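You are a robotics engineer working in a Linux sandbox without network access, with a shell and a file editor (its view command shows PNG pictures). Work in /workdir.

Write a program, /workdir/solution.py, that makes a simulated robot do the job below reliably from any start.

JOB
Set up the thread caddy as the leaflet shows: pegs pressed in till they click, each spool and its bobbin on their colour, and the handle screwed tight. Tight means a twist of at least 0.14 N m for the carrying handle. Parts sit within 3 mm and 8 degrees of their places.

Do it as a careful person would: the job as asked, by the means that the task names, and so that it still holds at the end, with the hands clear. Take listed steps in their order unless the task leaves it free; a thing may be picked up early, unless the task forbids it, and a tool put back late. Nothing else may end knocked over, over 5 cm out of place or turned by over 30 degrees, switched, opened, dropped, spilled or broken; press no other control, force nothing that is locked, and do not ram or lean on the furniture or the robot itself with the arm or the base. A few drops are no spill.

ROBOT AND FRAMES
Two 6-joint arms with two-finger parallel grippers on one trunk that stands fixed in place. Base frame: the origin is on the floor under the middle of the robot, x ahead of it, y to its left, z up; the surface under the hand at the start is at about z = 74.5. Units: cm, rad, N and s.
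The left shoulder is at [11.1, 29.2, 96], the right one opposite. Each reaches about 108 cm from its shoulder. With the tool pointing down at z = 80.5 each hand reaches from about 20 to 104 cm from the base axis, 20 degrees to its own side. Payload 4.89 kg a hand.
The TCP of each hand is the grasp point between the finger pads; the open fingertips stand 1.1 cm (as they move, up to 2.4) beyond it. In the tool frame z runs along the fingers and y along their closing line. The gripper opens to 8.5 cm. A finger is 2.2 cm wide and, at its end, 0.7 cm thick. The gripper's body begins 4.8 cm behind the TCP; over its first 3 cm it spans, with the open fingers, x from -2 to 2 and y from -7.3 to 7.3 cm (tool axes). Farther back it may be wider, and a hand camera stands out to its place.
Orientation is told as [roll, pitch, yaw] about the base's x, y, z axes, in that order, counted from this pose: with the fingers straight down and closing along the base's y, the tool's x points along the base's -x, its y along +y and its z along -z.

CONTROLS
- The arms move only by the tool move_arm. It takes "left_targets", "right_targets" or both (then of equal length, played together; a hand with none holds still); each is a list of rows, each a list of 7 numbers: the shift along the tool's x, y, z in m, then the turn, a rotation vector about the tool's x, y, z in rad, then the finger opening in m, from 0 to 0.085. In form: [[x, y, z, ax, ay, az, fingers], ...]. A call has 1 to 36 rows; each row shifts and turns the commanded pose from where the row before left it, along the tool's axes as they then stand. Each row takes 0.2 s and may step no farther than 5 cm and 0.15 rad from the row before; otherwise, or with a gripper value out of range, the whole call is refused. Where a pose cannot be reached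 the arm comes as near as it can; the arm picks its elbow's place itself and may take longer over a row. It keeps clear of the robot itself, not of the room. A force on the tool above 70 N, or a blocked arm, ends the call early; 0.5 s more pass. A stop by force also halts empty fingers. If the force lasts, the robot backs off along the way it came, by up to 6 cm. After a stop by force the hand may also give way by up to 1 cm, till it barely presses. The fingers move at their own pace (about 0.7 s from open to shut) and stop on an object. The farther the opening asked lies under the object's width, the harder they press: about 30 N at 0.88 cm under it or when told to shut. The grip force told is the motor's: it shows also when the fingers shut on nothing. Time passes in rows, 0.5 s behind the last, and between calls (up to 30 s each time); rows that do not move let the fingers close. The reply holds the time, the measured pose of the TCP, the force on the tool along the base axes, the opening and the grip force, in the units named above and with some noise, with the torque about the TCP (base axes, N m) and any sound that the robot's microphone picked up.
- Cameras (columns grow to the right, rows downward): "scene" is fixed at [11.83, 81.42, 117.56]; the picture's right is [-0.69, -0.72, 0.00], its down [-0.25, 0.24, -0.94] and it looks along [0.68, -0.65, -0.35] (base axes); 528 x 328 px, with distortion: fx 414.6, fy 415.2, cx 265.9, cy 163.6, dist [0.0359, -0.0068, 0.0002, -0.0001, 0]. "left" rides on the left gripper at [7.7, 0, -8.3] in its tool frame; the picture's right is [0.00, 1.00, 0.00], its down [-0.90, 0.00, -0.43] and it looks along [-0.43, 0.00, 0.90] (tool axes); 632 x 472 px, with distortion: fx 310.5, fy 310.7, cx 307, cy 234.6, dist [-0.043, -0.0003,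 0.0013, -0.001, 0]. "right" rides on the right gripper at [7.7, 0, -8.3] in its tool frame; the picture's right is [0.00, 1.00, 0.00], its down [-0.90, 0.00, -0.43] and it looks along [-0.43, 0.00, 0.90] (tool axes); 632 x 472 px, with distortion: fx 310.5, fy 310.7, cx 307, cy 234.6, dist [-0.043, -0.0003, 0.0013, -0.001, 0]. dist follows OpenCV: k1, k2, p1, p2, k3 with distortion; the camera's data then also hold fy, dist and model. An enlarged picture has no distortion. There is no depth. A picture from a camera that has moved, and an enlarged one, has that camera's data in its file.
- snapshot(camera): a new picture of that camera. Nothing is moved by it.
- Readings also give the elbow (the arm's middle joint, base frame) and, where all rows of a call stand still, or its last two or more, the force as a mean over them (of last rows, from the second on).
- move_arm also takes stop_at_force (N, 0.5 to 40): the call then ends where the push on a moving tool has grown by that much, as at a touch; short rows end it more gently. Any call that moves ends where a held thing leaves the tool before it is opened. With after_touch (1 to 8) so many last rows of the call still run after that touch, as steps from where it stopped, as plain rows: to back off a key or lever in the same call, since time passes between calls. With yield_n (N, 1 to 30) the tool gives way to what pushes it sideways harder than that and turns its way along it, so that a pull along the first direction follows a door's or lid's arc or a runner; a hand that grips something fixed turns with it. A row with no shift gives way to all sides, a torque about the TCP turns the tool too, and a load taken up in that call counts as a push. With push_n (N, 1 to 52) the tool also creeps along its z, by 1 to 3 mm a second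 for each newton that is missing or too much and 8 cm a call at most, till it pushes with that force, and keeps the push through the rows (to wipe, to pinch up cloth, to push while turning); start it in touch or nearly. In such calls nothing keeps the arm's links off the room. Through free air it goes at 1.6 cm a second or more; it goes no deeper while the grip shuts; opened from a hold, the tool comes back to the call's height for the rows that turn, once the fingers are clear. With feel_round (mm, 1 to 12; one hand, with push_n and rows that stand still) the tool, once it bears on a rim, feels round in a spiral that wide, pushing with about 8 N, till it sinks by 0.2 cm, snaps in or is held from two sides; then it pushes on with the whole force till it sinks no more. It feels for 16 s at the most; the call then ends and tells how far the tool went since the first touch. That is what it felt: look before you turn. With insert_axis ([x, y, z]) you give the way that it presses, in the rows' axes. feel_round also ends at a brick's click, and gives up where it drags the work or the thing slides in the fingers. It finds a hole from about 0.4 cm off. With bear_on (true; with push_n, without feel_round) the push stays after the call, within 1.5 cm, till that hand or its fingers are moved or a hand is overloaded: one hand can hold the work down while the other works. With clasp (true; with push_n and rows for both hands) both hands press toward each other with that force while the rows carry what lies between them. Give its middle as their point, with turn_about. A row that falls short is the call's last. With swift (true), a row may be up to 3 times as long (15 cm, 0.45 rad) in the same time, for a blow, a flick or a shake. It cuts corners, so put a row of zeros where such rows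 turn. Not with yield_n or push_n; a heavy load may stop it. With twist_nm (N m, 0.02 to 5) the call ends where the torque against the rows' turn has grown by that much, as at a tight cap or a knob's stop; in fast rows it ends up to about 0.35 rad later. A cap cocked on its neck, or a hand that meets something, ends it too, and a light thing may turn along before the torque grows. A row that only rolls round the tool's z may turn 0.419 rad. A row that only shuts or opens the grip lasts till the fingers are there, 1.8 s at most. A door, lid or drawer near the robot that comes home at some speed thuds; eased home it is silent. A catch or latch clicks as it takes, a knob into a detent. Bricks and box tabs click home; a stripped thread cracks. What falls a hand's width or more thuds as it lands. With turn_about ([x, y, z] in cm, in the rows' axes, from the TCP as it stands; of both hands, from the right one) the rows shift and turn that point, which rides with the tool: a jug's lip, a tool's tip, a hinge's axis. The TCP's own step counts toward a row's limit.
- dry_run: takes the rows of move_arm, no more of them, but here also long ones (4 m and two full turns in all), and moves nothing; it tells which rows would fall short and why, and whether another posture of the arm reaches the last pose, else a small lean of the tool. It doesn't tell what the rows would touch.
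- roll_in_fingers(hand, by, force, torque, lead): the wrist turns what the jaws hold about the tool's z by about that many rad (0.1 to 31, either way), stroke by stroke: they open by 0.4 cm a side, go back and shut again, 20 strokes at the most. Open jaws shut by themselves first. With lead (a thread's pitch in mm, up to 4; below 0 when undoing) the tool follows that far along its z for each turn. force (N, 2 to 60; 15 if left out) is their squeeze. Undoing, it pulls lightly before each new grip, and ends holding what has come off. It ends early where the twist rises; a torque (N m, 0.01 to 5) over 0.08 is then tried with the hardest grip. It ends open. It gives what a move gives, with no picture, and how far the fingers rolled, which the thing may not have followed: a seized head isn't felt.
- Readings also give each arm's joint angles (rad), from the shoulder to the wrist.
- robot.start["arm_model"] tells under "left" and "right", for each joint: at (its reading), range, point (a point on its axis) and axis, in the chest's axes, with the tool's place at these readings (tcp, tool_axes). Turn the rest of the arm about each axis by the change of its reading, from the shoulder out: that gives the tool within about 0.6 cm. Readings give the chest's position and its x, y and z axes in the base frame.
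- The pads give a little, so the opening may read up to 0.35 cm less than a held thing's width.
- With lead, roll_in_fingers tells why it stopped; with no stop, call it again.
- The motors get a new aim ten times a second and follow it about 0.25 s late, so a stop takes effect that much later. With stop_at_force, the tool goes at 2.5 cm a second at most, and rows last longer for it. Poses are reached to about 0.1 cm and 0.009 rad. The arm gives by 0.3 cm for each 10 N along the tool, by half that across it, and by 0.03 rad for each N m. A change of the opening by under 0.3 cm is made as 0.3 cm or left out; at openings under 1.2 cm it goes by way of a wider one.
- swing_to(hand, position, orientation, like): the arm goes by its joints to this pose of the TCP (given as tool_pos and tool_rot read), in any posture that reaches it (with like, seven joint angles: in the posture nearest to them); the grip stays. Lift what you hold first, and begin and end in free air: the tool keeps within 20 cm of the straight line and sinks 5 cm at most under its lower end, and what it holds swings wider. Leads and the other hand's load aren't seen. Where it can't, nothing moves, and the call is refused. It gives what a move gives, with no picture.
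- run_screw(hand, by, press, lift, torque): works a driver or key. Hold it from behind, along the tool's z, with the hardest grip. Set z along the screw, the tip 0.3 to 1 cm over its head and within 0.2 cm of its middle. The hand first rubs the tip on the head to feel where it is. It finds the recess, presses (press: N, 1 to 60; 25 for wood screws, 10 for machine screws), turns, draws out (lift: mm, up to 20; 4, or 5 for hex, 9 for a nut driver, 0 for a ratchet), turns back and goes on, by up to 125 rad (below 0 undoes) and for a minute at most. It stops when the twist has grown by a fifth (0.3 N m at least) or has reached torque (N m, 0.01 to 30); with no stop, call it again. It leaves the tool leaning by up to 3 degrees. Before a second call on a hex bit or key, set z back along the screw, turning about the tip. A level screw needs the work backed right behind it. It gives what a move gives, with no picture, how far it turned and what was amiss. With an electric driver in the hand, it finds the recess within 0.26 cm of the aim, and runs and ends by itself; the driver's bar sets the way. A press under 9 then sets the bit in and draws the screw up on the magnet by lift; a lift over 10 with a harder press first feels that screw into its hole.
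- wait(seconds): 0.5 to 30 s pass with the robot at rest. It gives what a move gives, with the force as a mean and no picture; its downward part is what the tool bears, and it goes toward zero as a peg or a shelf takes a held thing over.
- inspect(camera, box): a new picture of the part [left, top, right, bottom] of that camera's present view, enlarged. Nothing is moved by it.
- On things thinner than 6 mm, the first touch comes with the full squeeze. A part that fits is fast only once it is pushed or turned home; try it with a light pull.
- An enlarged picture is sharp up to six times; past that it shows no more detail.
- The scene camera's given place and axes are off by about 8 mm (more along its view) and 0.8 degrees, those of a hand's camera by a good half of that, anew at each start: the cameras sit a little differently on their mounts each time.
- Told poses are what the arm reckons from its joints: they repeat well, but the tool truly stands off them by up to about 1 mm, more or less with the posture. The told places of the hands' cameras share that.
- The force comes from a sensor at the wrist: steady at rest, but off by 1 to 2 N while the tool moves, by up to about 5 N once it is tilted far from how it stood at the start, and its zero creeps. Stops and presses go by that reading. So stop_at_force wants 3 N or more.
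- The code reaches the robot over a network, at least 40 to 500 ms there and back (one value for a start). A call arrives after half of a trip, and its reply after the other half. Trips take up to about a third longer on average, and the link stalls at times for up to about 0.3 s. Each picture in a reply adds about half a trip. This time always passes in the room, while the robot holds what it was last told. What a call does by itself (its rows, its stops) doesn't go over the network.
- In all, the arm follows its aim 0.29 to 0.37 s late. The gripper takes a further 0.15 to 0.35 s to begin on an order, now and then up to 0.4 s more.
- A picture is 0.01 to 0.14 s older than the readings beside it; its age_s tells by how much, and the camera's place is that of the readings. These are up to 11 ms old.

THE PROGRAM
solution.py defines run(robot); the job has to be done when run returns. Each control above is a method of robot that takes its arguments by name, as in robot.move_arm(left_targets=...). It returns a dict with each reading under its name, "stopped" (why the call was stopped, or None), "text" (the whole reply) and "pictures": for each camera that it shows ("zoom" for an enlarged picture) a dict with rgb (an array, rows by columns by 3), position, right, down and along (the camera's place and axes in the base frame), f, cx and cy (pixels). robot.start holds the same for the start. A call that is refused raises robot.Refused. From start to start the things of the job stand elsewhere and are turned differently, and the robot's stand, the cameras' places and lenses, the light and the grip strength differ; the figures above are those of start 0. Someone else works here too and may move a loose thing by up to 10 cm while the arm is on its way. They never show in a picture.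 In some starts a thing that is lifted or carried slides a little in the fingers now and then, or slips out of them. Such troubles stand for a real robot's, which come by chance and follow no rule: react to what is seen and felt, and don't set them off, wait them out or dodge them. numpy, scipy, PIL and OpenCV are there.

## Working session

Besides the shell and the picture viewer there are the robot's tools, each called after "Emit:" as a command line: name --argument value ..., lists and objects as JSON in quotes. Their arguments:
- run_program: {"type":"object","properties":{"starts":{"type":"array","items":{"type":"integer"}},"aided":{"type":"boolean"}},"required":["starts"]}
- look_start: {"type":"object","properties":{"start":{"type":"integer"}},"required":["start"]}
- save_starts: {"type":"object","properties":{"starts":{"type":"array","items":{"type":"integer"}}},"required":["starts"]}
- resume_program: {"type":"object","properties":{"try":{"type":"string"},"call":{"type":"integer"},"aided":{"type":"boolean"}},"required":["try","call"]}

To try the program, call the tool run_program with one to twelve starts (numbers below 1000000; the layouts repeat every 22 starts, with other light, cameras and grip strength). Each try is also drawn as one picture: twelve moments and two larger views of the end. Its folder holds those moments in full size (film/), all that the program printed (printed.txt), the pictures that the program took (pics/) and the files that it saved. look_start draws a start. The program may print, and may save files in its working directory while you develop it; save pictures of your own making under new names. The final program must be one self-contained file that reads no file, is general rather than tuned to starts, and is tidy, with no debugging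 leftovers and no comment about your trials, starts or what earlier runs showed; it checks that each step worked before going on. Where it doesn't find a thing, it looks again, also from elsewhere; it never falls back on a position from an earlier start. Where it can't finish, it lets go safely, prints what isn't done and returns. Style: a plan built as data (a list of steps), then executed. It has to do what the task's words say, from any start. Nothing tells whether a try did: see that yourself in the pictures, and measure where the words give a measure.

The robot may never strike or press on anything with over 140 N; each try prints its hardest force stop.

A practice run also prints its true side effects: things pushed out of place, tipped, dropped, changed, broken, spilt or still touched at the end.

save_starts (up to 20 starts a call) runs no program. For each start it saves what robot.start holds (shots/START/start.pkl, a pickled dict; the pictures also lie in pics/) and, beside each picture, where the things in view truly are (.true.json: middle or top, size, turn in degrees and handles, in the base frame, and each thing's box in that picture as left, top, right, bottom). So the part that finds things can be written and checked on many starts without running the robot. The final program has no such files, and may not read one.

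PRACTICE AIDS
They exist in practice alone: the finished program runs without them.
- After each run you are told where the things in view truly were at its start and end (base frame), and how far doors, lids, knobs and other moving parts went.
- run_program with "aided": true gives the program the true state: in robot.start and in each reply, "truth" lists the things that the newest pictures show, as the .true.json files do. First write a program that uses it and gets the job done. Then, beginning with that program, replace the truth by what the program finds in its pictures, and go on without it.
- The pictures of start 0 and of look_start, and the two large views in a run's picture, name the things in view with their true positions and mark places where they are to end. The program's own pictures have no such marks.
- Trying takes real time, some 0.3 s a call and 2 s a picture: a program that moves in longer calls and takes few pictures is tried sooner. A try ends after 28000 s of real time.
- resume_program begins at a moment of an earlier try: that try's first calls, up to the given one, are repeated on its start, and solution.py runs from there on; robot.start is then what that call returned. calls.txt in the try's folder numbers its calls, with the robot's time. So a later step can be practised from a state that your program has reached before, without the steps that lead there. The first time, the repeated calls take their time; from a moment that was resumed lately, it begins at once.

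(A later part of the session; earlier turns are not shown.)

```bash
cd /workdir && cat src/d_parts.py src/f_scene.py
```

```text
# ---------------------------------------------------------------- finding the parts

# How far a fit may shift a part along x, y and z and turn it about them.
STANDING = (0.4, 0.4, 0.005, 0.001, 0.001, 0.001)
RESTING = (0.4, 0.4, 0.005, 0.2, 0.2, 0.2)
LOOSE = (0.4, 0.4, 0.4, 0.2, 0.2, 0.2)
# Evidence that ends a search, the least that counts as a sighting, and that under which a part is taken to be gone.
SURE, SEEN, GONE = 0.66, 0.5, 0.32
# How far beyond the mat's corners a part is looked for.
ROUND_THE_MAT = np.array([[-4, -22], [10, 22]])


def turned_over(body):
    return body.moved(np.zeros(3), turn(np.pi * body.axes[:, 1]), body.to_base([0, 0, body.shape.height / 2]))


def head_up(body):
    return turned_over(body) if body.axis[2] < 0 else body


def levelled(body):
    return body.moved(np.zeros(3), swing(body.axis, np.sign(body.axis[2]) * Z))


def lookalikes(kind, body):
    """The ways in which a part that looked like this from afar may really lie."""
    ways = [body, levelled(body)] if 0.8 < abs(body.axis[2]) < 0.999 else [body]
    return ways if kind.reversible else ways + [turned_over(way) for way in ways]


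def framing(views, body):
    return [view for view in views if view.frames(body.points(0.5)).mean() > 0.6]


def evidence(body, views, others):
    """How well the pictures bear a body out where it is, give or take their small errors, from 0 to 1."""
    counts = [len(seen_edges(body, view, others, 0.2)[0]) for view in views]
    supports = [fit(body, [view], others, [0.05] * 3 + [1e-4] * 3, (0.12, 0.05))[1] for view in views]
    paints = paint_match(body, views, others)
    return float(np.sqrt(np.dot(counts, supports) / max(sum(counts), 1) * paints.prod() ** (1 / len(paints))))


def clashes(body, others):
    """Whether a part would lie largely inside one of the others."""
    points, _, normals = body.shape.surface(0.25)
    core = body.to_base(points - 0.15 * normals)
    return any(other.shape.contains(other.to_local(core)).mean() > 0.25 for other in others)


def can_lie_there(body, others, ground):
    """Whether a part would neither float nor be sunk in something."""
    points = body.points()
    heights = points[:, 2] - ground.heights[ground.cells(points)]
    borne = ground.depth(points, 0.3) > -0.7 or any(
        other.shape.contains(other.to_local(points - 0.7 * Z)).any() for other in others)
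    return borne and np.median(heights) > -0.5 and not clashes(body, others)


def narrowing(widest):
    """The reaches of a fit that starts this wide."""
    return tuple(np.geomspace(widest, 0.05, int(np.log(widest / 0.05) / 0.4) + 1))


def refine(body, views, others, ground):
    """Fits a part to the pictures; one that proves to stand level is set squarely on what is under it."""
    reaches = narrowing(min(0.075 * body.shape.size, 2 * body.shape.radius))
    body, _ = fit(body, views, others, LOOSE, reaches)
    if body.shape.slender:
        body, _ = slide(body, views, others, np.outer(np.arange(-3, 3, 0.06), body.axis))
        body, _ = fit(body, views, others, LOOSE, reaches[-3:])
    rays = unit(np.array([body.middle - view.eye for view in views]))
    if (rays @ rays.T).min() > np.cos(0.2) and ground.heights[ground.cells(body.middle)] < MAT_Z + 1:
        for _ in range(2):
            body = body.moved(rays[0] / min(rays[0, 2], -0.3) * ground.depth(body.points()))
        body, _ = fit(body, views, others, RESTING, reaches[-3:])
    standing = abs(body.axis[2]) > np.cos(0.075)
    if standing or abs(body.axis[2]) < 0.075:
        level = levelled(body) if standing else body
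        under = np.median(ground.heights[ground.cells(level.points())]) - level.points()[:, 2].min()
        if abs(under) < 0.3:
            body = level.moved(under * Z)
            return fit(body, views, others, STANDING, reaches[-3:])[0]
    return body


def attitudes(kind):
    """The ways that a part may lie: standing first, then all the others."""
    shape, others = kind.shape, [] if kind.reversible else [turn(np.pi * X)]
    for tilt in (np.pi / 2,) if shape.slender else (0.3, 0.6, np.pi / 2):
        sweep = np.pi if kind.reversible and tilt > 1 else 2 * np.pi
        yaws = sweep * spread(sweep * np.sin(tilt) * max(shape.height / 2, shape.radius), min(shape.radius, 0.75), 6)
        others += [turn(yaw * Z) @ turn(tilt * Y) for yaw in yaws]
    return [np.eye(3)], others


def unexplained(view, bodies):
    """A mask of the pixels that none of these parts covers."""
    mask = np.ones(view.rgb.shape[:2], np.uint8)
    for body in bodies:
        points = body.points(0.25)
        if view.frames(points, -50).any():
            outline = cv2.convexHull(np.rint(view.project(points)).astype(np.int32))
            cv2.fillConvexPoly(mask, outline, 0)
            cv2.polylines(mask, [outline], True, 0, int(0.4 / max(view.pixel_size(body.middle), 0.01)) + 1)
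    return mask


def ruled_out(point, views, bodies):
    """Whether a point shows in views whose interest is narrowed, and is of interest in none of them."""
    interests = [view.of_interest[tuple(view.project(point)[::-1].astype(int))] for view in views
                 if view.of_interest is not True and view.shows(point[None], bodies)[0]]
    return bool(interests) and not any(interests)


def leads(kind, colour, views, fixed, known, ground):
    """Patches of a part's paint that no known part explains, as (view, pixel), the most promising first."""
    found = []
    for view in views:
        mask = unexplained(view, known) * (view.likeness(colour or kind.paint) > 0.4) * view.of_interest
        mask = cv2.morphologyEx(mask, cv2.MORPH_OPEN, square(2))
        for pixel, _, area in patches(view, mask, MAT_Z, kind.patch / 20)[:30]:
            place = ground.under(view, pixel, 0.3)
            level = ground.widened(2)[ground.cells(place)] - MAT_Z
            if area < 5 * kind.patch and level < 6 and within(ground.frame.to_local(place)[:2], *(ground.limits + ROUND_THE_MAT)):
                cut_off = not view.frames(place, kind.shape.size / 3 / view.pixel_size(place))
                doubts = (level > 1) * (1.5 if view.of_interest is True else 0) + cut_off + 3 * ruled_out(place, views, fixed + known)
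                found.append((abs(np.log(area / kind.patch)) + doubts, place, view, pixel))
    kept = []
    for lead in sorted(found, key=lambda lead: lead[0]):
        if sum(np.linalg.norm((lead[1] - other[1])[:2]) < 3 for other in kept) < 2:
            kept.append(lead)
    return [lead[2:] for lead in kept]


def triangulate(body, view, views, others):
    """Moves and tips a body, in the ways that one view can't tell apart, till it agrees with all the views."""
    ray = unit(body.middle - view.eye)
    depths = np.arange(-6, 1 + body.middle[2] - TABLE_Z, 0.12)
    tips = 0.15 * np.arange(-4, 5) if body.shape.slender else [0]
    tipped = [body.moved(np.zeros(3), turn(tip * unit(np.cross(ray, body.axis)))) for tip in tips]
    return max((slide(way, views, others, np.outer(depths, ray)) for way in tipped), key=lambda found: found[1])[0]


def is_double(body, views, others):
    """Whether a body shows in all the views just where another of its shape does."""
    twins = [other for other in others if other.shape is body.shape and other.colour == body.colour]
    points = body.points(0.5)
    return bool(twins) and all(sample(unexplained(view, twins), view.project(points)).mean() < 0.3 for view in views)


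def judged(kind, body, views, others, ground):
    """A part fitted to the pictures, and the evidence for it. A line that runs on past a slender part's end counts less."""
    body = refine(body, views, others, ground)
    if is_double(body, views, others) or not can_lie_there(body, others, ground):
        return body, 0.0
    sureness = evidence(body, views, others)
    if (abs(body.axis[2]) if kind.reversible else body.axis[2]) > 0.99:
        return body, sureness
    if body.shape.slender and sureness > SEEN:
        beyond = max(evidence(body.moved(side * body.shape.height * body.axis), views, []) for side in (-0.5, 0.5))
        sureness *= 1 - 0.25 * ramp(beyond / sureness, 0.75, 1)
    return body, 0.9 * sureness


def find_part(kind, colour, views, fixed, known, ground):
    """The likeliest place of a part in these views and the evidence for it. The known parts are ruled out."""
    shape, others = kind.shape, fixed + known
    patches_seen = leads(kind, colour, views, fixed, known, ground)
    standing, lying = attitudes(kind)
    best = None, 0.0
    for ways, tried in [(standing, patches_seen[:8])] + [(lying, [patch]) for patch in patches_seen[:10]]:
        guesses = []
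        for (view, pixel), axes in itertools.product(tried, ways):
            body = Body(shape, np.zeros(3), axes, colour)
            body = body.moved(ground.under(view, pixel, np.ptp(body.points()[:, 2]) / 2) - body.middle)
            guesses.append((*slide(body, [view], [], disc(min(0.5 + 0.3 * shape.size, 2.5), 0.14)), view))
        guesses = [(body, view) for body, _, view in sorted(guesses, key=lambda guess: -guess[1])[:10]
                   if framing(views, body) and not clashes(body, known)]
        for body, view in guesses[:2 + len(tried)]:
            seeing = framing(views, body)
            if any(np.linalg.norm(other.eye - view.eye) > 5 for other in seeing):
                body = triangulate(body, view, seeing, others)
            body, sureness = judged(kind, body, seeing, others, ground)
            if sureness > best[1] and not ruled_out(body.middle, views, others):
                best = body, sureness
            if best[1] > SURE + 0.1:
                break
        if best[1] > SURE:
            break
    return best


def find_near(kind, guesses, views, others, ground, radius=0.6):
    """A part that should be about where one of these bodies is, and the evidence for it."""
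    best = None, 0.0
    for guess in guesses:
        seeing = framing(views, guess)
        if seeing:
            body, _ = slide(guess, seeing, others, disc(radius, 0.1))
            best = max(best, judged(kind, body, seeing, others, ground), key=lambda found: found[1])
    return best


def find_held(body, view, others, jaws, slack):
    """A held part, which may have slid down by up to the slack, and how well the picture bears it out.

    Between the jaws only the edges that run across the way of a slide tell of it: the others pass for the fingers'.
    """
    in_the_open = unexplained(view, [jaws])

    def scores(guess, shifts=np.zeros((1, 3))):
        points, directions = seen_edges(guess, view, others, 0.1)
        if len(points) < 8:
            return np.full(len(shifts), -np.inf)
        along, down = (unit(view.project(points + 0.01 * way) - view.project(points)) for way in (directions, Z))
        telling = np.abs((along * down).sum(1)) < 0.8
        counts = np.maximum(sample(in_the_open, view.project(points + shifts[:, None])), telling)
        return ((edge_match(view, points, directions, shifts, 0.05) - 0.3) * counts).sum(1) / max(telling.sum(), 8)

    steady = fit(body, [view], others, (0.08, 0.05, 0.04, 0.006, 0.012, 0.001), narrowing(0.2), jaws.axes)
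    centred = body.moved((steady[0].middle - body.middle) @ jaws.axes[:, 1] * jaws.axes[:, 1])
    drops = np.outer(np.arange(-1.0, slack, 0.03), -Z)
    likeliest = centred.moved(drops[scores(centred, drops).argmax()])
    slid = fit(likeliest, [view], others, (0.15, 0.05, 0.2, 0.006, 0.03, 0.001), narrowing(0.2), jaws.axes)
    return slid if scores(slid[0])[0] > scores(steady[0])[0] + 0.1 else steady


def find_caddy_near(caddy, views, others):
    """The caddy, which should be about where it was but may have been moved, and how well the pictures bear it out."""
    def fitted(guess):
        return fit(guess, views, others, (0.15, 0.15, 0.001, 1e-4, 1e-4, 0.003), narrowing(0.3), step=0.25)

    best = fitted(caddy)
    for radius, widest in ((2.5, 0.15), (11, 0.5)):
        if best[1] < 0.55:
            guesses = [slide(caddy.moved(np.zeros(3), turn(yaw * Z)), views, [], disc(radius, 0.1 + radius / 40), 0.15)
                       for yaw in np.arange(-widest, widest + 0.01, 0.03)]
            guess = max(guesses, key=lambda found: found[1])[0]
            guess, _ = fit(guess, views, [], (0.4, 0.4, 0.001, 1e-4, 1e-4, 0.03), narrowing(0.5), step=0.25)
            best = max(best, fitted(guess), key=lambda found: found[1])
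    return best


def find_rack(caddy, views, ground, last_seen=None):
    """The pegs' rack: a bar of wood on the mat beside the caddy. If none shows, it is where it was last seen."""
    wood = mosaic(ground, views, ("wood",), MAT_Z + RACK.high[2] - 0.3)[0] > 0.5
    open_mat = cv2.erode((np.abs(ground.plus([caddy]).widened(1) - MAT_Z) < 0.1).astype(np.uint8), square(19))
    mask = cv2.morphologyEx(cv2.morphologyEx(open_mat * wood, cv2.MORPH_CLOSE, square(5)), cv2.MORPH_OPEN, square(9))
    guesses = [last_seen] if last_seen else []
    for outline in cv2.findContours(mask, cv2.RETR_EXTERNAL, cv2.CHAIN_APPROX_NONE)[0]:
        centre, sides, degrees = cv2.minAreaRect(outline)
        if max(sides) * ground.CELL > 15:
            place = ground.frame.to_base(np.r_[ground.LOW + ground.CELL * np.array(centre[::-1]), 0])
            yaw = ground.frame.yaw - np.radians(degrees) + (np.pi / 2 if sides[0] < sides[1] else 0)
            guesses += [Body(RACK, place, turn((yaw + off) * Z)) for off in np.arange(-0.15, 0.16, 0.03)]
    best = None, 0.3
    for guess in guesses:
        seeing = [view for view in views if view.frames(guess.points(0.5)).mean() > 0.3]
        best = max(best, slide(guess, seeing, [], disc(5, 0.25), 0.15), key=lambda found: found[1])
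    return fit(best[0], views, [], (0.3, 0.3, 0.01, 1e-4, 1e-4, 0.03), step=0.3)[0] if best[0] else last_seen


# ---------------------------------------------------------------- what is known of the table

@dataclass(frozen=True, eq=False)
class Step:
    """One part to put in: its seat in the caddy's frame, how it is made fast, and how proud it stands till then."""

    kind: Kind
    colour: str
    seat: np.ndarray
    finish: str = ""
    proud: float = 0.0

    @property
    def name(self):
        return f"peg of the {self.colour} hole" if self.kind.name == "peg" else f"{self.colour} {self.kind.name}".strip()

    @property
    def thread(self):
        return self.colour if self.kind.paint == "thread" else ""


class Scene:
    """The ground, the caddy, the rack, the loose parts as last seen, and the steps that are done."""

    def __init__(self, steps, caddy):
        self.steps, self.caddy = steps, caddy
        self.ground = self.rack = self._footing = None
        self.loose, self.done = {}, []

    def seated(self, step, proud=0.0, caddy=None):
        caddy = caddy or self.caddy
        return Body(step.kind.shape, caddy.to_base(step.seat + proud * Z), caddy.axes, step.thread)

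    def on_seat(self, step, body):
        """How high a part stands over its seat if it is upright and in line with it, else None."""
        body = head_up(body) if step.kind.reversible else body
        off = body.place - self.seated(step).place
        if np.hypot(*off[:2]) < 0.3 and body.axis[2] > np.cos(0.13) and -0.3 < off[2] < max(step.kind.entry - 0.5, step.proud + 0.3):
            return float(off[2])
        return None

    def is_home(self, step, body):
        height = self.on_seat(step, body)
        return height is not None and height < max(0.25, 0.75 * step.proud)

    def fixtures(self):
        return [self.caddy] + [self.rack] * (self.rack is not None)

    def parts(self, but=None):
        return ([self.seated(step) for step in self.done if step is not but]
                + [body for step, body in self.loose.items() if step is not but])

    def bodies(self, but=None):
        return self.fixtures() + self.parts(but)

    def footing(self):
        """The relief of all that a part may rest on."""
        key = [np.round(np.r_[body.place * 4, body.yaw * 60]).tolist() for body in self.fixtures()]
        if self._footing is None or self._footing[0] != key:
            self._footing = key, self.ground.plus(self.fixtures())
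        return self._footing[1]

    def relief(self, but=None):
        return self.footing().plus(self.parts(but))

    def in_place(self, step):
        """Whether a part, as last seen, needs no more carrying."""
        height = self.on_seat(step, self.loose[step])
        return height is not None and (height < 0.25 or bool(step.finish))

    def finish(self, step):
        del self.loose[step]
        self.done.append(step)

    def reopen(self, views):
        """Takes back each step whose part doesn't show on its seat. A peg that has clicked stays in."""
        for step in [step for step in self.done if step.finish != "press"]:
            seat = self.seated(step)
            if evidence(seat, framing(views, seat), self.bodies(but=step)) < SEEN - 0.05:
                self.done.remove(step)
                self.loose[step] = seat

    def where_it_was(self, step, views, known):
        guesses = [self.loose[step]] if step in self.loose else []
        return find_near(step.kind, guesses, views, self.fixtures() + known, self.footing(), 1.2)

    def on_its_seat(self, step, views, known):
        guesses = [self.seated(step, proud) for proud in {0.0, step.proud} if step in self.loose]
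        return find_near(step.kind, guesses, views, self.fixtures() + known, self.footing(), 0.2)

    def in_the_rack(self, step, views, known):
        holes = self.rack.to_base(RACK_HOLES) - RACK_DEPTH * Z if self.rack and step.kind.name == "peg" else []
        sightings = (find_near(step.kind, [Body(PEG, hole)], views, self.fixtures() + known, self.footing(), 1.2)
                     for hole in sorted(holes, key=lambda hole: -self.caddy.to_local(hole)[1]))
        return next((sighting for sighting in sightings if sighting[1] > SEEN), (None, 0.0))

    def anywhere(self, step, views, known):
        return find_part(step.kind, step.thread, views, self.fixtures(), known, self.footing())

    def read(self, views, doubted=None):
        """Finds the loose parts in pictures of the whole table, and gives the evidence for each.

        The doubted step's part is searched for even if something like it shows where it was.
        """
        self.reopen(views)
        sureness = {step: 0.0 for kind in KINDS.values() for step in self.steps if step.kind is kind and step not in self.done}
        found = {step: self.seated(step) for step in self.done}
        for search, step in itertools.product((self.where_it_was, self.on_its_seat, self.in_the_rack, self.anywhere), sureness):
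            if sureness[step] < (SURE + 0.1 if step is doubted else SURE - 0.1):
                body, anew = search(step, views, [body for other, body in found.items() if other is not step])
                if anew > max(sureness[step], SEEN):
                    found[step], self.loose[step], sureness[step] = body, body, anew
        return sureness
```

```bash
cd /workdir && cat src/h_worker.py src/z_plan.py
```

```text
# ---------------------------------------------------------------- doing the work

TRIES = 9
STILL = [np.zeros(6)] * 6
NUDGES = [0.16 * way for way in (0 * X, X, -X, Y, -Y, 2 * X, -2 * X, X + Y, -X - Y, X - Y, Y - X)]
# The handle's thread, and the twists in N m that are aimed at and put up with; the job asks for 0.14.
PITCH, TWIST_AIM, TWIST_LEAST = 0.11, 0.23, 0.17


class Worker:
    """Carries out the steps with whichever arm suits, while the other one waits at its park."""

    def __init__(self, robot, steps):
        self.robot, self.steps = robot, steps
        self.arms = [Arm(robot, side) for side in ("left", "right")]
        self.arm, self.scene = self.arms[0], None
        self.first_views, self.surveyed_for = [], None

    # Getting about

    def ready_arms(self):
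        return sorted(self.arms, key=lambda arm: arm is not self.arm)

    def use(self, arm):
        if arm is not self.arm:
            self.park()
            self.arm = arm

    def park(self):
        self.travel(self.arm.park)

    def go(self, *goals, **options):
        """A move that has to end at its goal."""
        arm = self.arm
        reply = arm.move(*goals, **options)
        if not reply["stopped"] and np.linalg.norm(arm.pose.place - goals[-1].place) > 0.3:
            reply = arm.move(goals[-1], **options)
        if reply["stopped"] or np.linalg.norm(arm.pose.place - goals[-1].place) > 0.8:
            arm.play(STILL)
            raise Trouble(f"a move fell short ({reply['stopped']})")

    def travel(self, goal, carried=None):
        """Goes up, over and down to the goal, no higher than it takes to keep the hand and a sliding load clear."""
        arm, start = self.arm, self.arm.pose
        relief = self.scene.relief(but=carried) if self.scene and self.scene.ground else None
        gap, slack = (arm.gap, arm.slack()) if arm.load else (max(arm.gap, arm.opening), 0)

        def clear(pose):
            points = [arm.bulk(pose, gap)] + ([arm.held(pose).points(0.5) - slack * Z] if arm.load else [])
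            return relief.depth(np.concatenate(points), 1.2) < -0.9 if relief else pose.place[2] > 99

        for level in np.arange(min(start.place[2], goal.place[2]), 116, 1.5):
            ends = [pose.shifted(max(level - pose.place[2], 0) * Z) for pose in (start, goal)]
            way = [arm.drawn_in(pose) for pose in ends[:1] + arm.between(*ends, 3.8, 0.13)]
            if all(clear(pose) for pose in way[::-1]):
                return self.go(*way, goal)
        raise Trouble("no clear way for the arm")

    def lower(self, goal, force=5, pace=0.5):
        """Goes to the goal gently. Tells whether it got there without touching anything."""
        stopped = self.arm.move(goal, pace=pace, stop_at_force=force)["stopped"]
        if stopped and self.arm.load:
            self.arm.play(STILL[:3])
        return not stopped

    def push(self, force):
        """Presses straight down. Gives the reply."""
        return self.arm.play(STILL, push_n=force, insert_axis=(-Z @ self.arm.pose.axes).tolist())

    def rise(self, height=RISE):
        self.go(self.arm.drawn_in(self.arm.pose.shifted(height * Z)), pace=2)

    # Seeing

    def find_caddy(self):
        """A first, rough place of the caddy, from the start's pictures or from above the table."""
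        seen = None
        for arm in self.arms:
            picture = self.robot.start["pictures"][arm.side]
            seen = seen or spot_caddy(View(picture, blockers=[arm.hand()], white=guess_white(picture["rgb"])))
        for self.arm in self.arms:
            self.park()
        for (x, y), arm in zip(((62, 0), (62, 15), (62, -15), (52, 0), (70, -8), (70, 8), (52, -25), (52, 25)),
                               itertools.cycle(self.arms[::-1])):
            if seen:
                break
            self.use(arm)
            self.travel(Pose(np.array([x, y, 108.0]), TOOL_DOWN))
            view = arm.picture()
            view.white = guess_white(view.rgb)
            seen = spot_caddy(view)
        if not seen:
            raise Trouble("the caddy is not to be seen")
        self.scene = Scene(self.steps, seen)

    def calibrate(self, arm):
        """Learns how an arm's camera sits and what its white is, from views of the caddy."""
        self.use(arm)
        for distance in (15, 17, 20):
            caddy = self.scene.caddy
            target = caddy.to_base([-4, 3 * arm.sign, 3])
            heading = arm.posture(Pose(target, TOOL_DOWN))[3]
            for lean in np.arange(0.05, 0.9, 0.05):
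                axes = tool_axes(heading, lean)
                middle = Pose(target - distance * axes[:, 2], axes)
                if arm.reaches(middle, 3):
                    break
            poses = [Pose(middle.place, axes @ turn(roll * Z)) for roll in (1.3, 0, -1.3)]
            poses.append(Pose(middle.place + caddy.axes @ [-5, 9 * arm.sign, 5], tool_axes(caddy.yaw, lean)))
            self.travel(Pose(np.r_[(middle.place - 6 * caddy.axes[:, 0])[:2], 101], poses[0].axes))
            arm.mount, views = np.zeros(6), []
            for pose in poses:
                self.go(pose)
                views.append(arm.picture())
            arm.white = np.median([guess_white(view.rgb) for view in views], 0)
            for view in views:
                view.white = arm.white
            sightings = [(view, seen) for view, seen in zip(views, map(spot_caddy, views)) if seen]
            if len(sightings) >= 3:
                arm.mount, self.scene.caddy, error = solve_mount(sightings)
                if error < 0.08:
                    return
        raise Trouble(f"the {arm.side} camera can't be set by the caddy")

    def scan(self, swivel=0.0):
        """Pictures of the whole table, each place from two sides, by both arms in turn."""
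        frame, views = self.scene.ground.frame if self.scene.ground else self.scene.caddy, []
        for arm in self.ready_arms():
            self.use(arm)
            arm.opening = WIDE_OPEN
            for x, y, aside in ((0, 14, 36), (-18, 14, 36), (-18, 40, 14), (0, 40, 14)):
                target = frame.to_base([x, y * arm.sign, 0])
                poses = [arm.aimed_at(target, frame.yaw + swivel * arm.sign, slant, 40, 0.21) for slant in np.arange(0.45, 1, 0.05)]
                pose = next((pose for pose in poses if arm.reaches(pose)), None)
                if pose:
                    self.travel(pose)
                    views += [arm.picture(target, 40), arm.picture(frame.to_base([x, aside * arm.sign, 0]), 40)]
        return views

    def survey(self, doubted=None, enough=SEEN):
        """Looks over the table, from other sides too while the evidence for the doubted part, or else any, is not enough."""
        scene, views = self.scene, []
        for swivel in (0.0, -1.5, 0.8, -0.8):
            for view in self.scan(swivel):
                view.compare(self.first_views)
                views.append(view)
            self.first_views = self.first_views or list(views)
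            scene.ground = scene.ground or map_ground(scene.caddy, views)
            self.refit_caddy(sorted(views, key=lambda view: -view.frames(scene.caddy.points(0.5)).mean())[:3], [])
            scene.rack = find_rack(scene.caddy, views, scene.ground, scene.rack)
            if all(sureness > enough for step, sureness in scene.read(views, doubted).items() if doubted in (step, None)):
                break
        self.surveyed_for = doubted

    def look(self, step, first=True):
        """Fixes a part's place from two near views, and checks its neighbours in them."""
        scene, kind, ground = self.scene, step.kind, self.scene.footing()
        was, others, views = scene.loose[step], scene.bodies(but=step), []
        for arm in self.ready_arms():
            poses = viewpoints(arm, was, others, scene.relief())
            if poses:
                break
        else:
            raise Trouble("there is no place to look at it from")
        self.use(arm)
        for pose, width in zip(poses, (28, 16)):
            self.travel(pose)
            views.append(arm.picture(was.middle, width))
            views[-1].focus(was.middle, 4)
        body, sureness = find_near(kind, lookalikes(kind, was), views, others, ground)
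        if sureness < SURE - 0.1:
            anew = find_part(kind, step.thread, views, scene.fixtures(), scene.parts(but=step), ground)
            body, sureness = max((body, sureness), anew, key=lambda found: found[1])
        if sureness < SEEN:
            raise Lost("it is not where it was")
        scene.loose[step] = body
        if np.linalg.norm(body.middle - was.middle) > 2 and first:
            return self.look(step, False)
        for other, seen in scene.loose.items() if self.surveyed_for is not step else ():
            around = scene.bodies(but=other)
            seeing = [view for view in views if view.shows(thinned(seen.points(0.5), 40), around).mean() > 0.8]
            if other is not step and seeing and find_near(other.kind, [seen], seeing, around, ground)[1] < GONE:
                raise Lost(f"the {other.name} is not where it was")

    def still_there(self, step, body):
        """Checks in a picture that a part is where the hand is about to take it."""
        view, others = self.arm.picture(body.middle, 14), self.scene.bodies(but=step)
        seen, _ = fit(body, [view], others, (0.1, 0.1, 0.05, 0.02, 0.02, 0.02), narrowing(0.2))
        if evidence(seen, [view], others) < GONE:
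            raise Lost("it has been moved")

    def refit_caddy(self, views, others):
        seated = [self.scene.seated(step) for step in self.scene.done]
        caddy, support = find_caddy_near(self.scene.caddy, views, others + seated)
        if support < 0.35:
            raise Lost("the caddy is not where it was")
        self.scene.caddy = caddy

    def refit_load(self, step, floor):
        """Checks in a picture how the hand holds its load, which hangs free above this level. Gives the picture."""
        arm, held = self.arm, self.arm.held()
        view = arm.picture(held.to_base([0, 0, step.kind.shape.height / 4]), 18)
        slack = np.clip(held.points(0.5)[:, 2].min() - floor, 0, arm.slack())
        body, support = find_held(held, view, self.scene.bodies(but=step), arm.jaws(), slack)
        if support < 0.3:
            raise Lost("it is not in the fingers as it should be")
        arm.take(body)
        return view

    # Handling

    def choose(self, step):
        """Plans a part's next move on fresh pictures by the arm that is to make it. None if the part is in place."""
        scene = self.scene
        transfer = not scene.in_place(step) and plan_transfer(scene, step, self.ready_arms(), self.arms)
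        for arm in sorted(self.arms, key=lambda arm: arm is not (transfer.arm if transfer else self.arm)):
            self.use(arm)
            self.look(step)
            if scene.in_place(step):
                return None
            transfer = plan_transfer(scene, step, [arm], self.arms)
            if transfer:
                return transfer
        raise Trouble("there is no way to take it")

    def pick_up(self, step, transfer):
        """Takes a part. For a shallow grip the fingertips feel for what the part lies on."""
        arm, body, grip = transfer.arm, transfer.pick.body, transfer.hold.grip
        goal = transfer.hold.on(body)
        self.use(arm)
        arm.opening = transfer.pick.opening
        self.travel(goal.shifted(RISE * Z))
        self.still_there(step, body)
        feeling = grip.reach < 0.3 and self.scene.footing().depth(arm.hand(goal).points(0.35)) > -0.4
        if self.lower(goal.shifted(0.5 * feeling * Z)) and feeling and not self.lower(goal.shifted(-0.6 * Z), 3.5, 0.08):
            arm.play(STILL[:3])
            self.rise(fingertip(grip.width) - fingertip(arm.opening))
        if arm.pose.place[2] > goal.place[2] + 0.2:
            raise Lost("the fingers met something on their way")
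        self.still_there(step, body)
        arm.set_fingers(grip.width - 0.9)
        if not -0.45 < arm.gap - grip.width < 0.35:
            arm.set_fingers(transfer.pick.opening)
            raise Lost("the fingers did not get it")
        arm.take(body.moved(-((body.middle - arm.pose.place) @ arm.pose.axes[:, 1]) * arm.pose.axes[:, 1]))
        self.rise()

    def let_go(self, step, opening):
        self.scene.loose[step], self.arm.load = self.arm.held(), None
        self.arm.set_fingers(opening)
        self.rise(max(self.scene.loose[step].points(0.5)[:, 2].max() + 3 - self.arm.pose.place[2], RISE))

    def set_down(self, step, transfer):
        """Puts the load on a free spot."""
        arm, target = self.arm, transfer.put.body
        self.travel(arm.drawn_in(transfer.hold.on(target).shifted((1 + arm.slack()) * Z)), step)
        self.refit_load(step, MAT_Z)
        goal = arm.pose_to_put(target)
        if self.lower(goal.shifted(0.8 * Z)):
            self.lower(goal.shifted(-0.6 * Z), 3.5, 0.12)
        self.let_go(step, transfer.put.opening)

    def put_aside(self, step):
        """Lowers the load onto the mat just as it is held, and lets go."""
        arm, relief = self.arm, self.scene.relief(but=step)
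        opening = 2 * step.kind.shape.radius + 2
        for spot in free_spots(relief, [arm.pose.place], 15):
            low = Pose(spot, arm.pose.axes)
            low = low.shifted((relief.depth(arm.bulk(low, opening), 0.6) + 0.2) * Z)
            high = low.shifted((step.kind.shape.size + 1) * Z)
            if low.place[2] < MAT_Z + 4 and arm.reaches(low) and arm.reaches(high):
                self.travel(high, step)
                self.lower(low, 3.5, 0.2)
                break
        self.let_go(step, opening)

    def line_up(self, step):
        """The pose that puts the load on its seat, from a picture of both."""
        view = self.refit_load(step, self.scene.seated(step, step.kind.entry + 0.35).place[2])
        self.refit_caddy([view], [self.arm.held()])
        return self.arm.pose_to_put(self.scene.seated(step, step.proud))

    def seat(self, step, transfer):
        """Lowers the load onto its seat. Where it lands on the rim, it is lifted, looked at, and tried a little aside."""
        arm, planned = self.arm, transfer.hold.on(transfer.put.body)
        entry = step.kind.entry - step.proud
        self.travel(arm.drawn_in(planned.shifted((entry + 1 + arm.slack()) * Z)), step)
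        goal = self.line_up(step)
        if not self.lower(goal.shifted((entry + 1) * Z)):
            self.rise(1.5)

        def short():
            return arm.pose.place[2] - goal.place[2]

        for aside in NUDGES:
            goal = self.line_up(step).shifted(turn(planned.yaw * Z) @ aside)
            past = goal.shifted((min(planned.place[2] - goal.place[2], 0) - 0.5) * Z)
            if self.lower(goal.shifted((entry + 0.4) * Z), 4, 0.25):
                self.lower(past, 7, 0.12)
            for _ in range(2):
                if 0.3 < short() < entry - 0.2:
                    self.lower(past, 8, 0.12)
            if -0.35 < short() < entry - min(0.55, 0.6 * entry):
                return
            slid = short() - np.clip(short(), 0, entry)
            if abs(slid) > 0.3:
                arm.take(arm.held().moved(-slid * Z))
            self.rise(entry + 1 - np.clip(short(), 0, entry))
        raise Trouble("it does not go onto its seat")

    def over(self, step, holds):
        """Turns to the arm that can have the first of these holds on a seated part. Gives the pose for that."""
        around = self.scene.relief(but=step)
        for hold, arm in itertools.product(holds, self.ready_arms()):
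            reach = best_reach(arm, hold, spun(self.scene.seated(step)), around, COSTLIEST)
            if reach:
                self.use(arm)
                return hold.on(reach.body)
        raise Trouble("it is out of reach")

    def press(self, step):
        """Presses a peg with the shut fingertips till it clicks, or is felt to be home."""
        shut = Grip(PEG.height, 0, 0, 0)
        pushes = [Hold(PEG.height * Z - fingertip(0) * tool_axes(0, lean)[:, 2], tool_axes(0, lean), lean, shut, 0)
                  for lean in 0.08 * np.arange(7)]
        goal, arm = self.over(step, pushes), self.arm
        arm.opening = 0
        self.travel(goal.shifted(3 * Z))
        arm.set_fingers(0)
        if self.lower(goal.shifted(-0.6 * Z), 5, 0.25):
            raise Lost("it is not in its hole")
        clicked = any("snap" in self.push(force)["text"] for force in (20, 32, 42, 52))
        if not clicked:
            self.rise(1)
            self.lower(goal.shifted(-0.6 * Z), 4, 0.1)
        proud = arm.pose.place[2] - goal.place[2]
        self.rise(4)
        if not clicked and abs(proud) > 0.22:
            raise Trouble("it does not click in")

    def return_to(self, step):
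        """Sets the open fingers round the knob of a handle that is on its stud."""
        goal = self.over(step, [hold for hold in holds(step.kind) if turns_true(hold)])
        self.arm.opening = 2 * step.kind.shape.radius + 1.5
        self.travel(goal.shifted(RISE * Z))
        if not self.lower(goal.shifted(step.proud * Z)):
            raise Lost("the fingers met something on their way")

    def screw(self, step):
        """Runs the handle, which the fingers are at, down its stud until it binds, and tightens it."""
        arm, scene = self.arm, self.scene
        scene.loose[step], arm.load = scene.seated(step, step.proud), None
        square = Pose(np.r_[scene.seated(step).place[:2], arm.pose.place[2]], tool_axes(arm.pose.yaw, 0))
        for turns in range(1, 9):
            reply = arm.read(self.robot.roll_in_fingers(hand=arm.side, by=2 * np.pi, torque=0.12, lead=10 * PITCH))
            arm.opening = arm.gap
            self.go(square.shifted(-min(turns * PITCH, step.proud) * Z))
            if reply["stopped"] and self.tighten():
                return
        raise Trouble("it does not come tight")

    def tighten(self):
        """Turns on bit by bit with the hardest grip. Tells whether the twist, as a mean of readings, shows it tight."""
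        arm, start, opening = self.arm, self.arm.pose, self.arm.opening
        free = np.mean([arm.play(STILL[:2])[f"{arm.side}_moment"][2] for _ in range(3)])
        arm.set_fingers(0)
        twists, best = [], 0.0
        while len(twists) < 30 and best < TWIST_AIM:
            arm.play([np.r_[0, 0, 0, 0.02 * Z]] + STILL[:3])
            twists.append(arm.moment[2] - free)
            best = max(best, sum(twists[-5:]) / 5)
        arm.set_fingers(opening)
        self.go(start)
        return best > TWIST_LEAST

    def confirm(self, step):
        """Checks by eye that a part has stayed on its seat."""
        scene, seat = self.scene, self.scene.seated(step)
        view, others = self.arm.picture(seat.middle, 16), scene.bodies(but=step)
        body, _ = fit(seat, [view], others, (0.1, 0.1, 0.1, 0.02, 0.02, 0.001), narrowing(0.2))
        if evidence(body, [view], others) < SEEN or not scene.is_home(step, body):
            self.look(step)
            if not scene.is_home(step, scene.loose[step]):
                raise Trouble("it does not sit right")

    def bring(self, step):
        """Brings a part onto its seat, by way of free spots where need be, and holds on to it.

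        Gives the last transfer, or None if the part proves to be in place already.
        """
        for _ in range(5):
            transfer = self.choose(step)
            if not transfer:
                return None
            self.pick_up(step, transfer)
            if transfer.to_seat:
                self.seat(step, transfer)
                return transfer
            self.set_down(step, transfer)
        raise Trouble("it does not come any nearer to its seat")

    def attempt(self, step):
        """Seats a step's part, unless it is there already, and makes it fast."""
        if step not in self.scene.loose:
            raise Lost("it is not to be seen")
        transfer = self.bring(step)
        if step.finish == "screw":
            if not transfer:
                self.return_to(step)
            self.screw(step)
            self.rise()
        elif transfer:
            self.let_go(step, transfer.put.opening)
        if step.finish == "press":
            self.press(step)
        else:
            self.confirm(step)
        self.scene.finish(step)

    def withdraw(self, step):
        """Gets the hand empty and up off the table."""
        if self.arm.load:
            self.put_aside(step)
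        elif self.arm.pose.place[2] < MAT_Z + 16:
            self.rise(MAT_Z + 17 - self.arm.pose.place[2])

    def do(self, step):
        """Carries out a step. After a mishap it looks the table over and goes on from what it finds."""
        for tried in range(TRIES):
            try:
                if tried:
                    self.withdraw(step)
                    self.survey(step, min(SEEN + 0.05 * tried, SURE))
                return self.attempt(step)
            except (Trouble, self.robot.Refused) as trouble:
                print(f"The {step.name}: {trouble}.")
        self.withdraw(step)
        raise Trouble(f"gave up on the {step.name}")

    def prepare(self):
        self.find_caddy()
        for arm in self.arms[::-1]:
            self.calibrate(arm)
        self.survey()

    def undone(self):
        return [step for step in self.steps if not (self.scene and step in self.scene.done)]



# ---------------------------------------------------------------- the leaflet's steps

PLAN = (
    [Step(KINDS["peg"], colour, hole - KINDS["peg"].entry * Z, "press", 0.49) for colour, hole in HOLES.items()]
    + [Step(KINDS["spool"], colour, hole) for colour, hole in HOLES.items()]
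    + [Step(KINDS["bobbin"], colour, hole + SPOOL.height * Z) for colour, hole in HOLES.items()]
    + [Step(KINDS["pincushion"], "", BIG_RING), Step(KINDS["thimble"], "", POST),
       Step(KINDS["tape measure"], "", SMALL_RING), Step(KINDS["handle"], "", STUD, "screw", 0.5)]
)


def run(robot):
    worker = Worker(robot, PLAN)
    try:
        worker.prepare()
        for _ in range(3):
            for step in worker.undone():
                worker.do(step)
            worker.survey()
            if not worker.undone():
                break
    except (Trouble, robot.Refused) as trouble:
        print(f"Stopping: {trouble}.")
    try:
        worker.park()
    except (Trouble, robot.Refused) as trouble:
        print(f"The hand could not be parked: {trouble}.")
    undone = [step.name for step in worker.undone()]
    print(f"Not done: {', '.join(undone)}." if undone else "The caddy is set up.")
```

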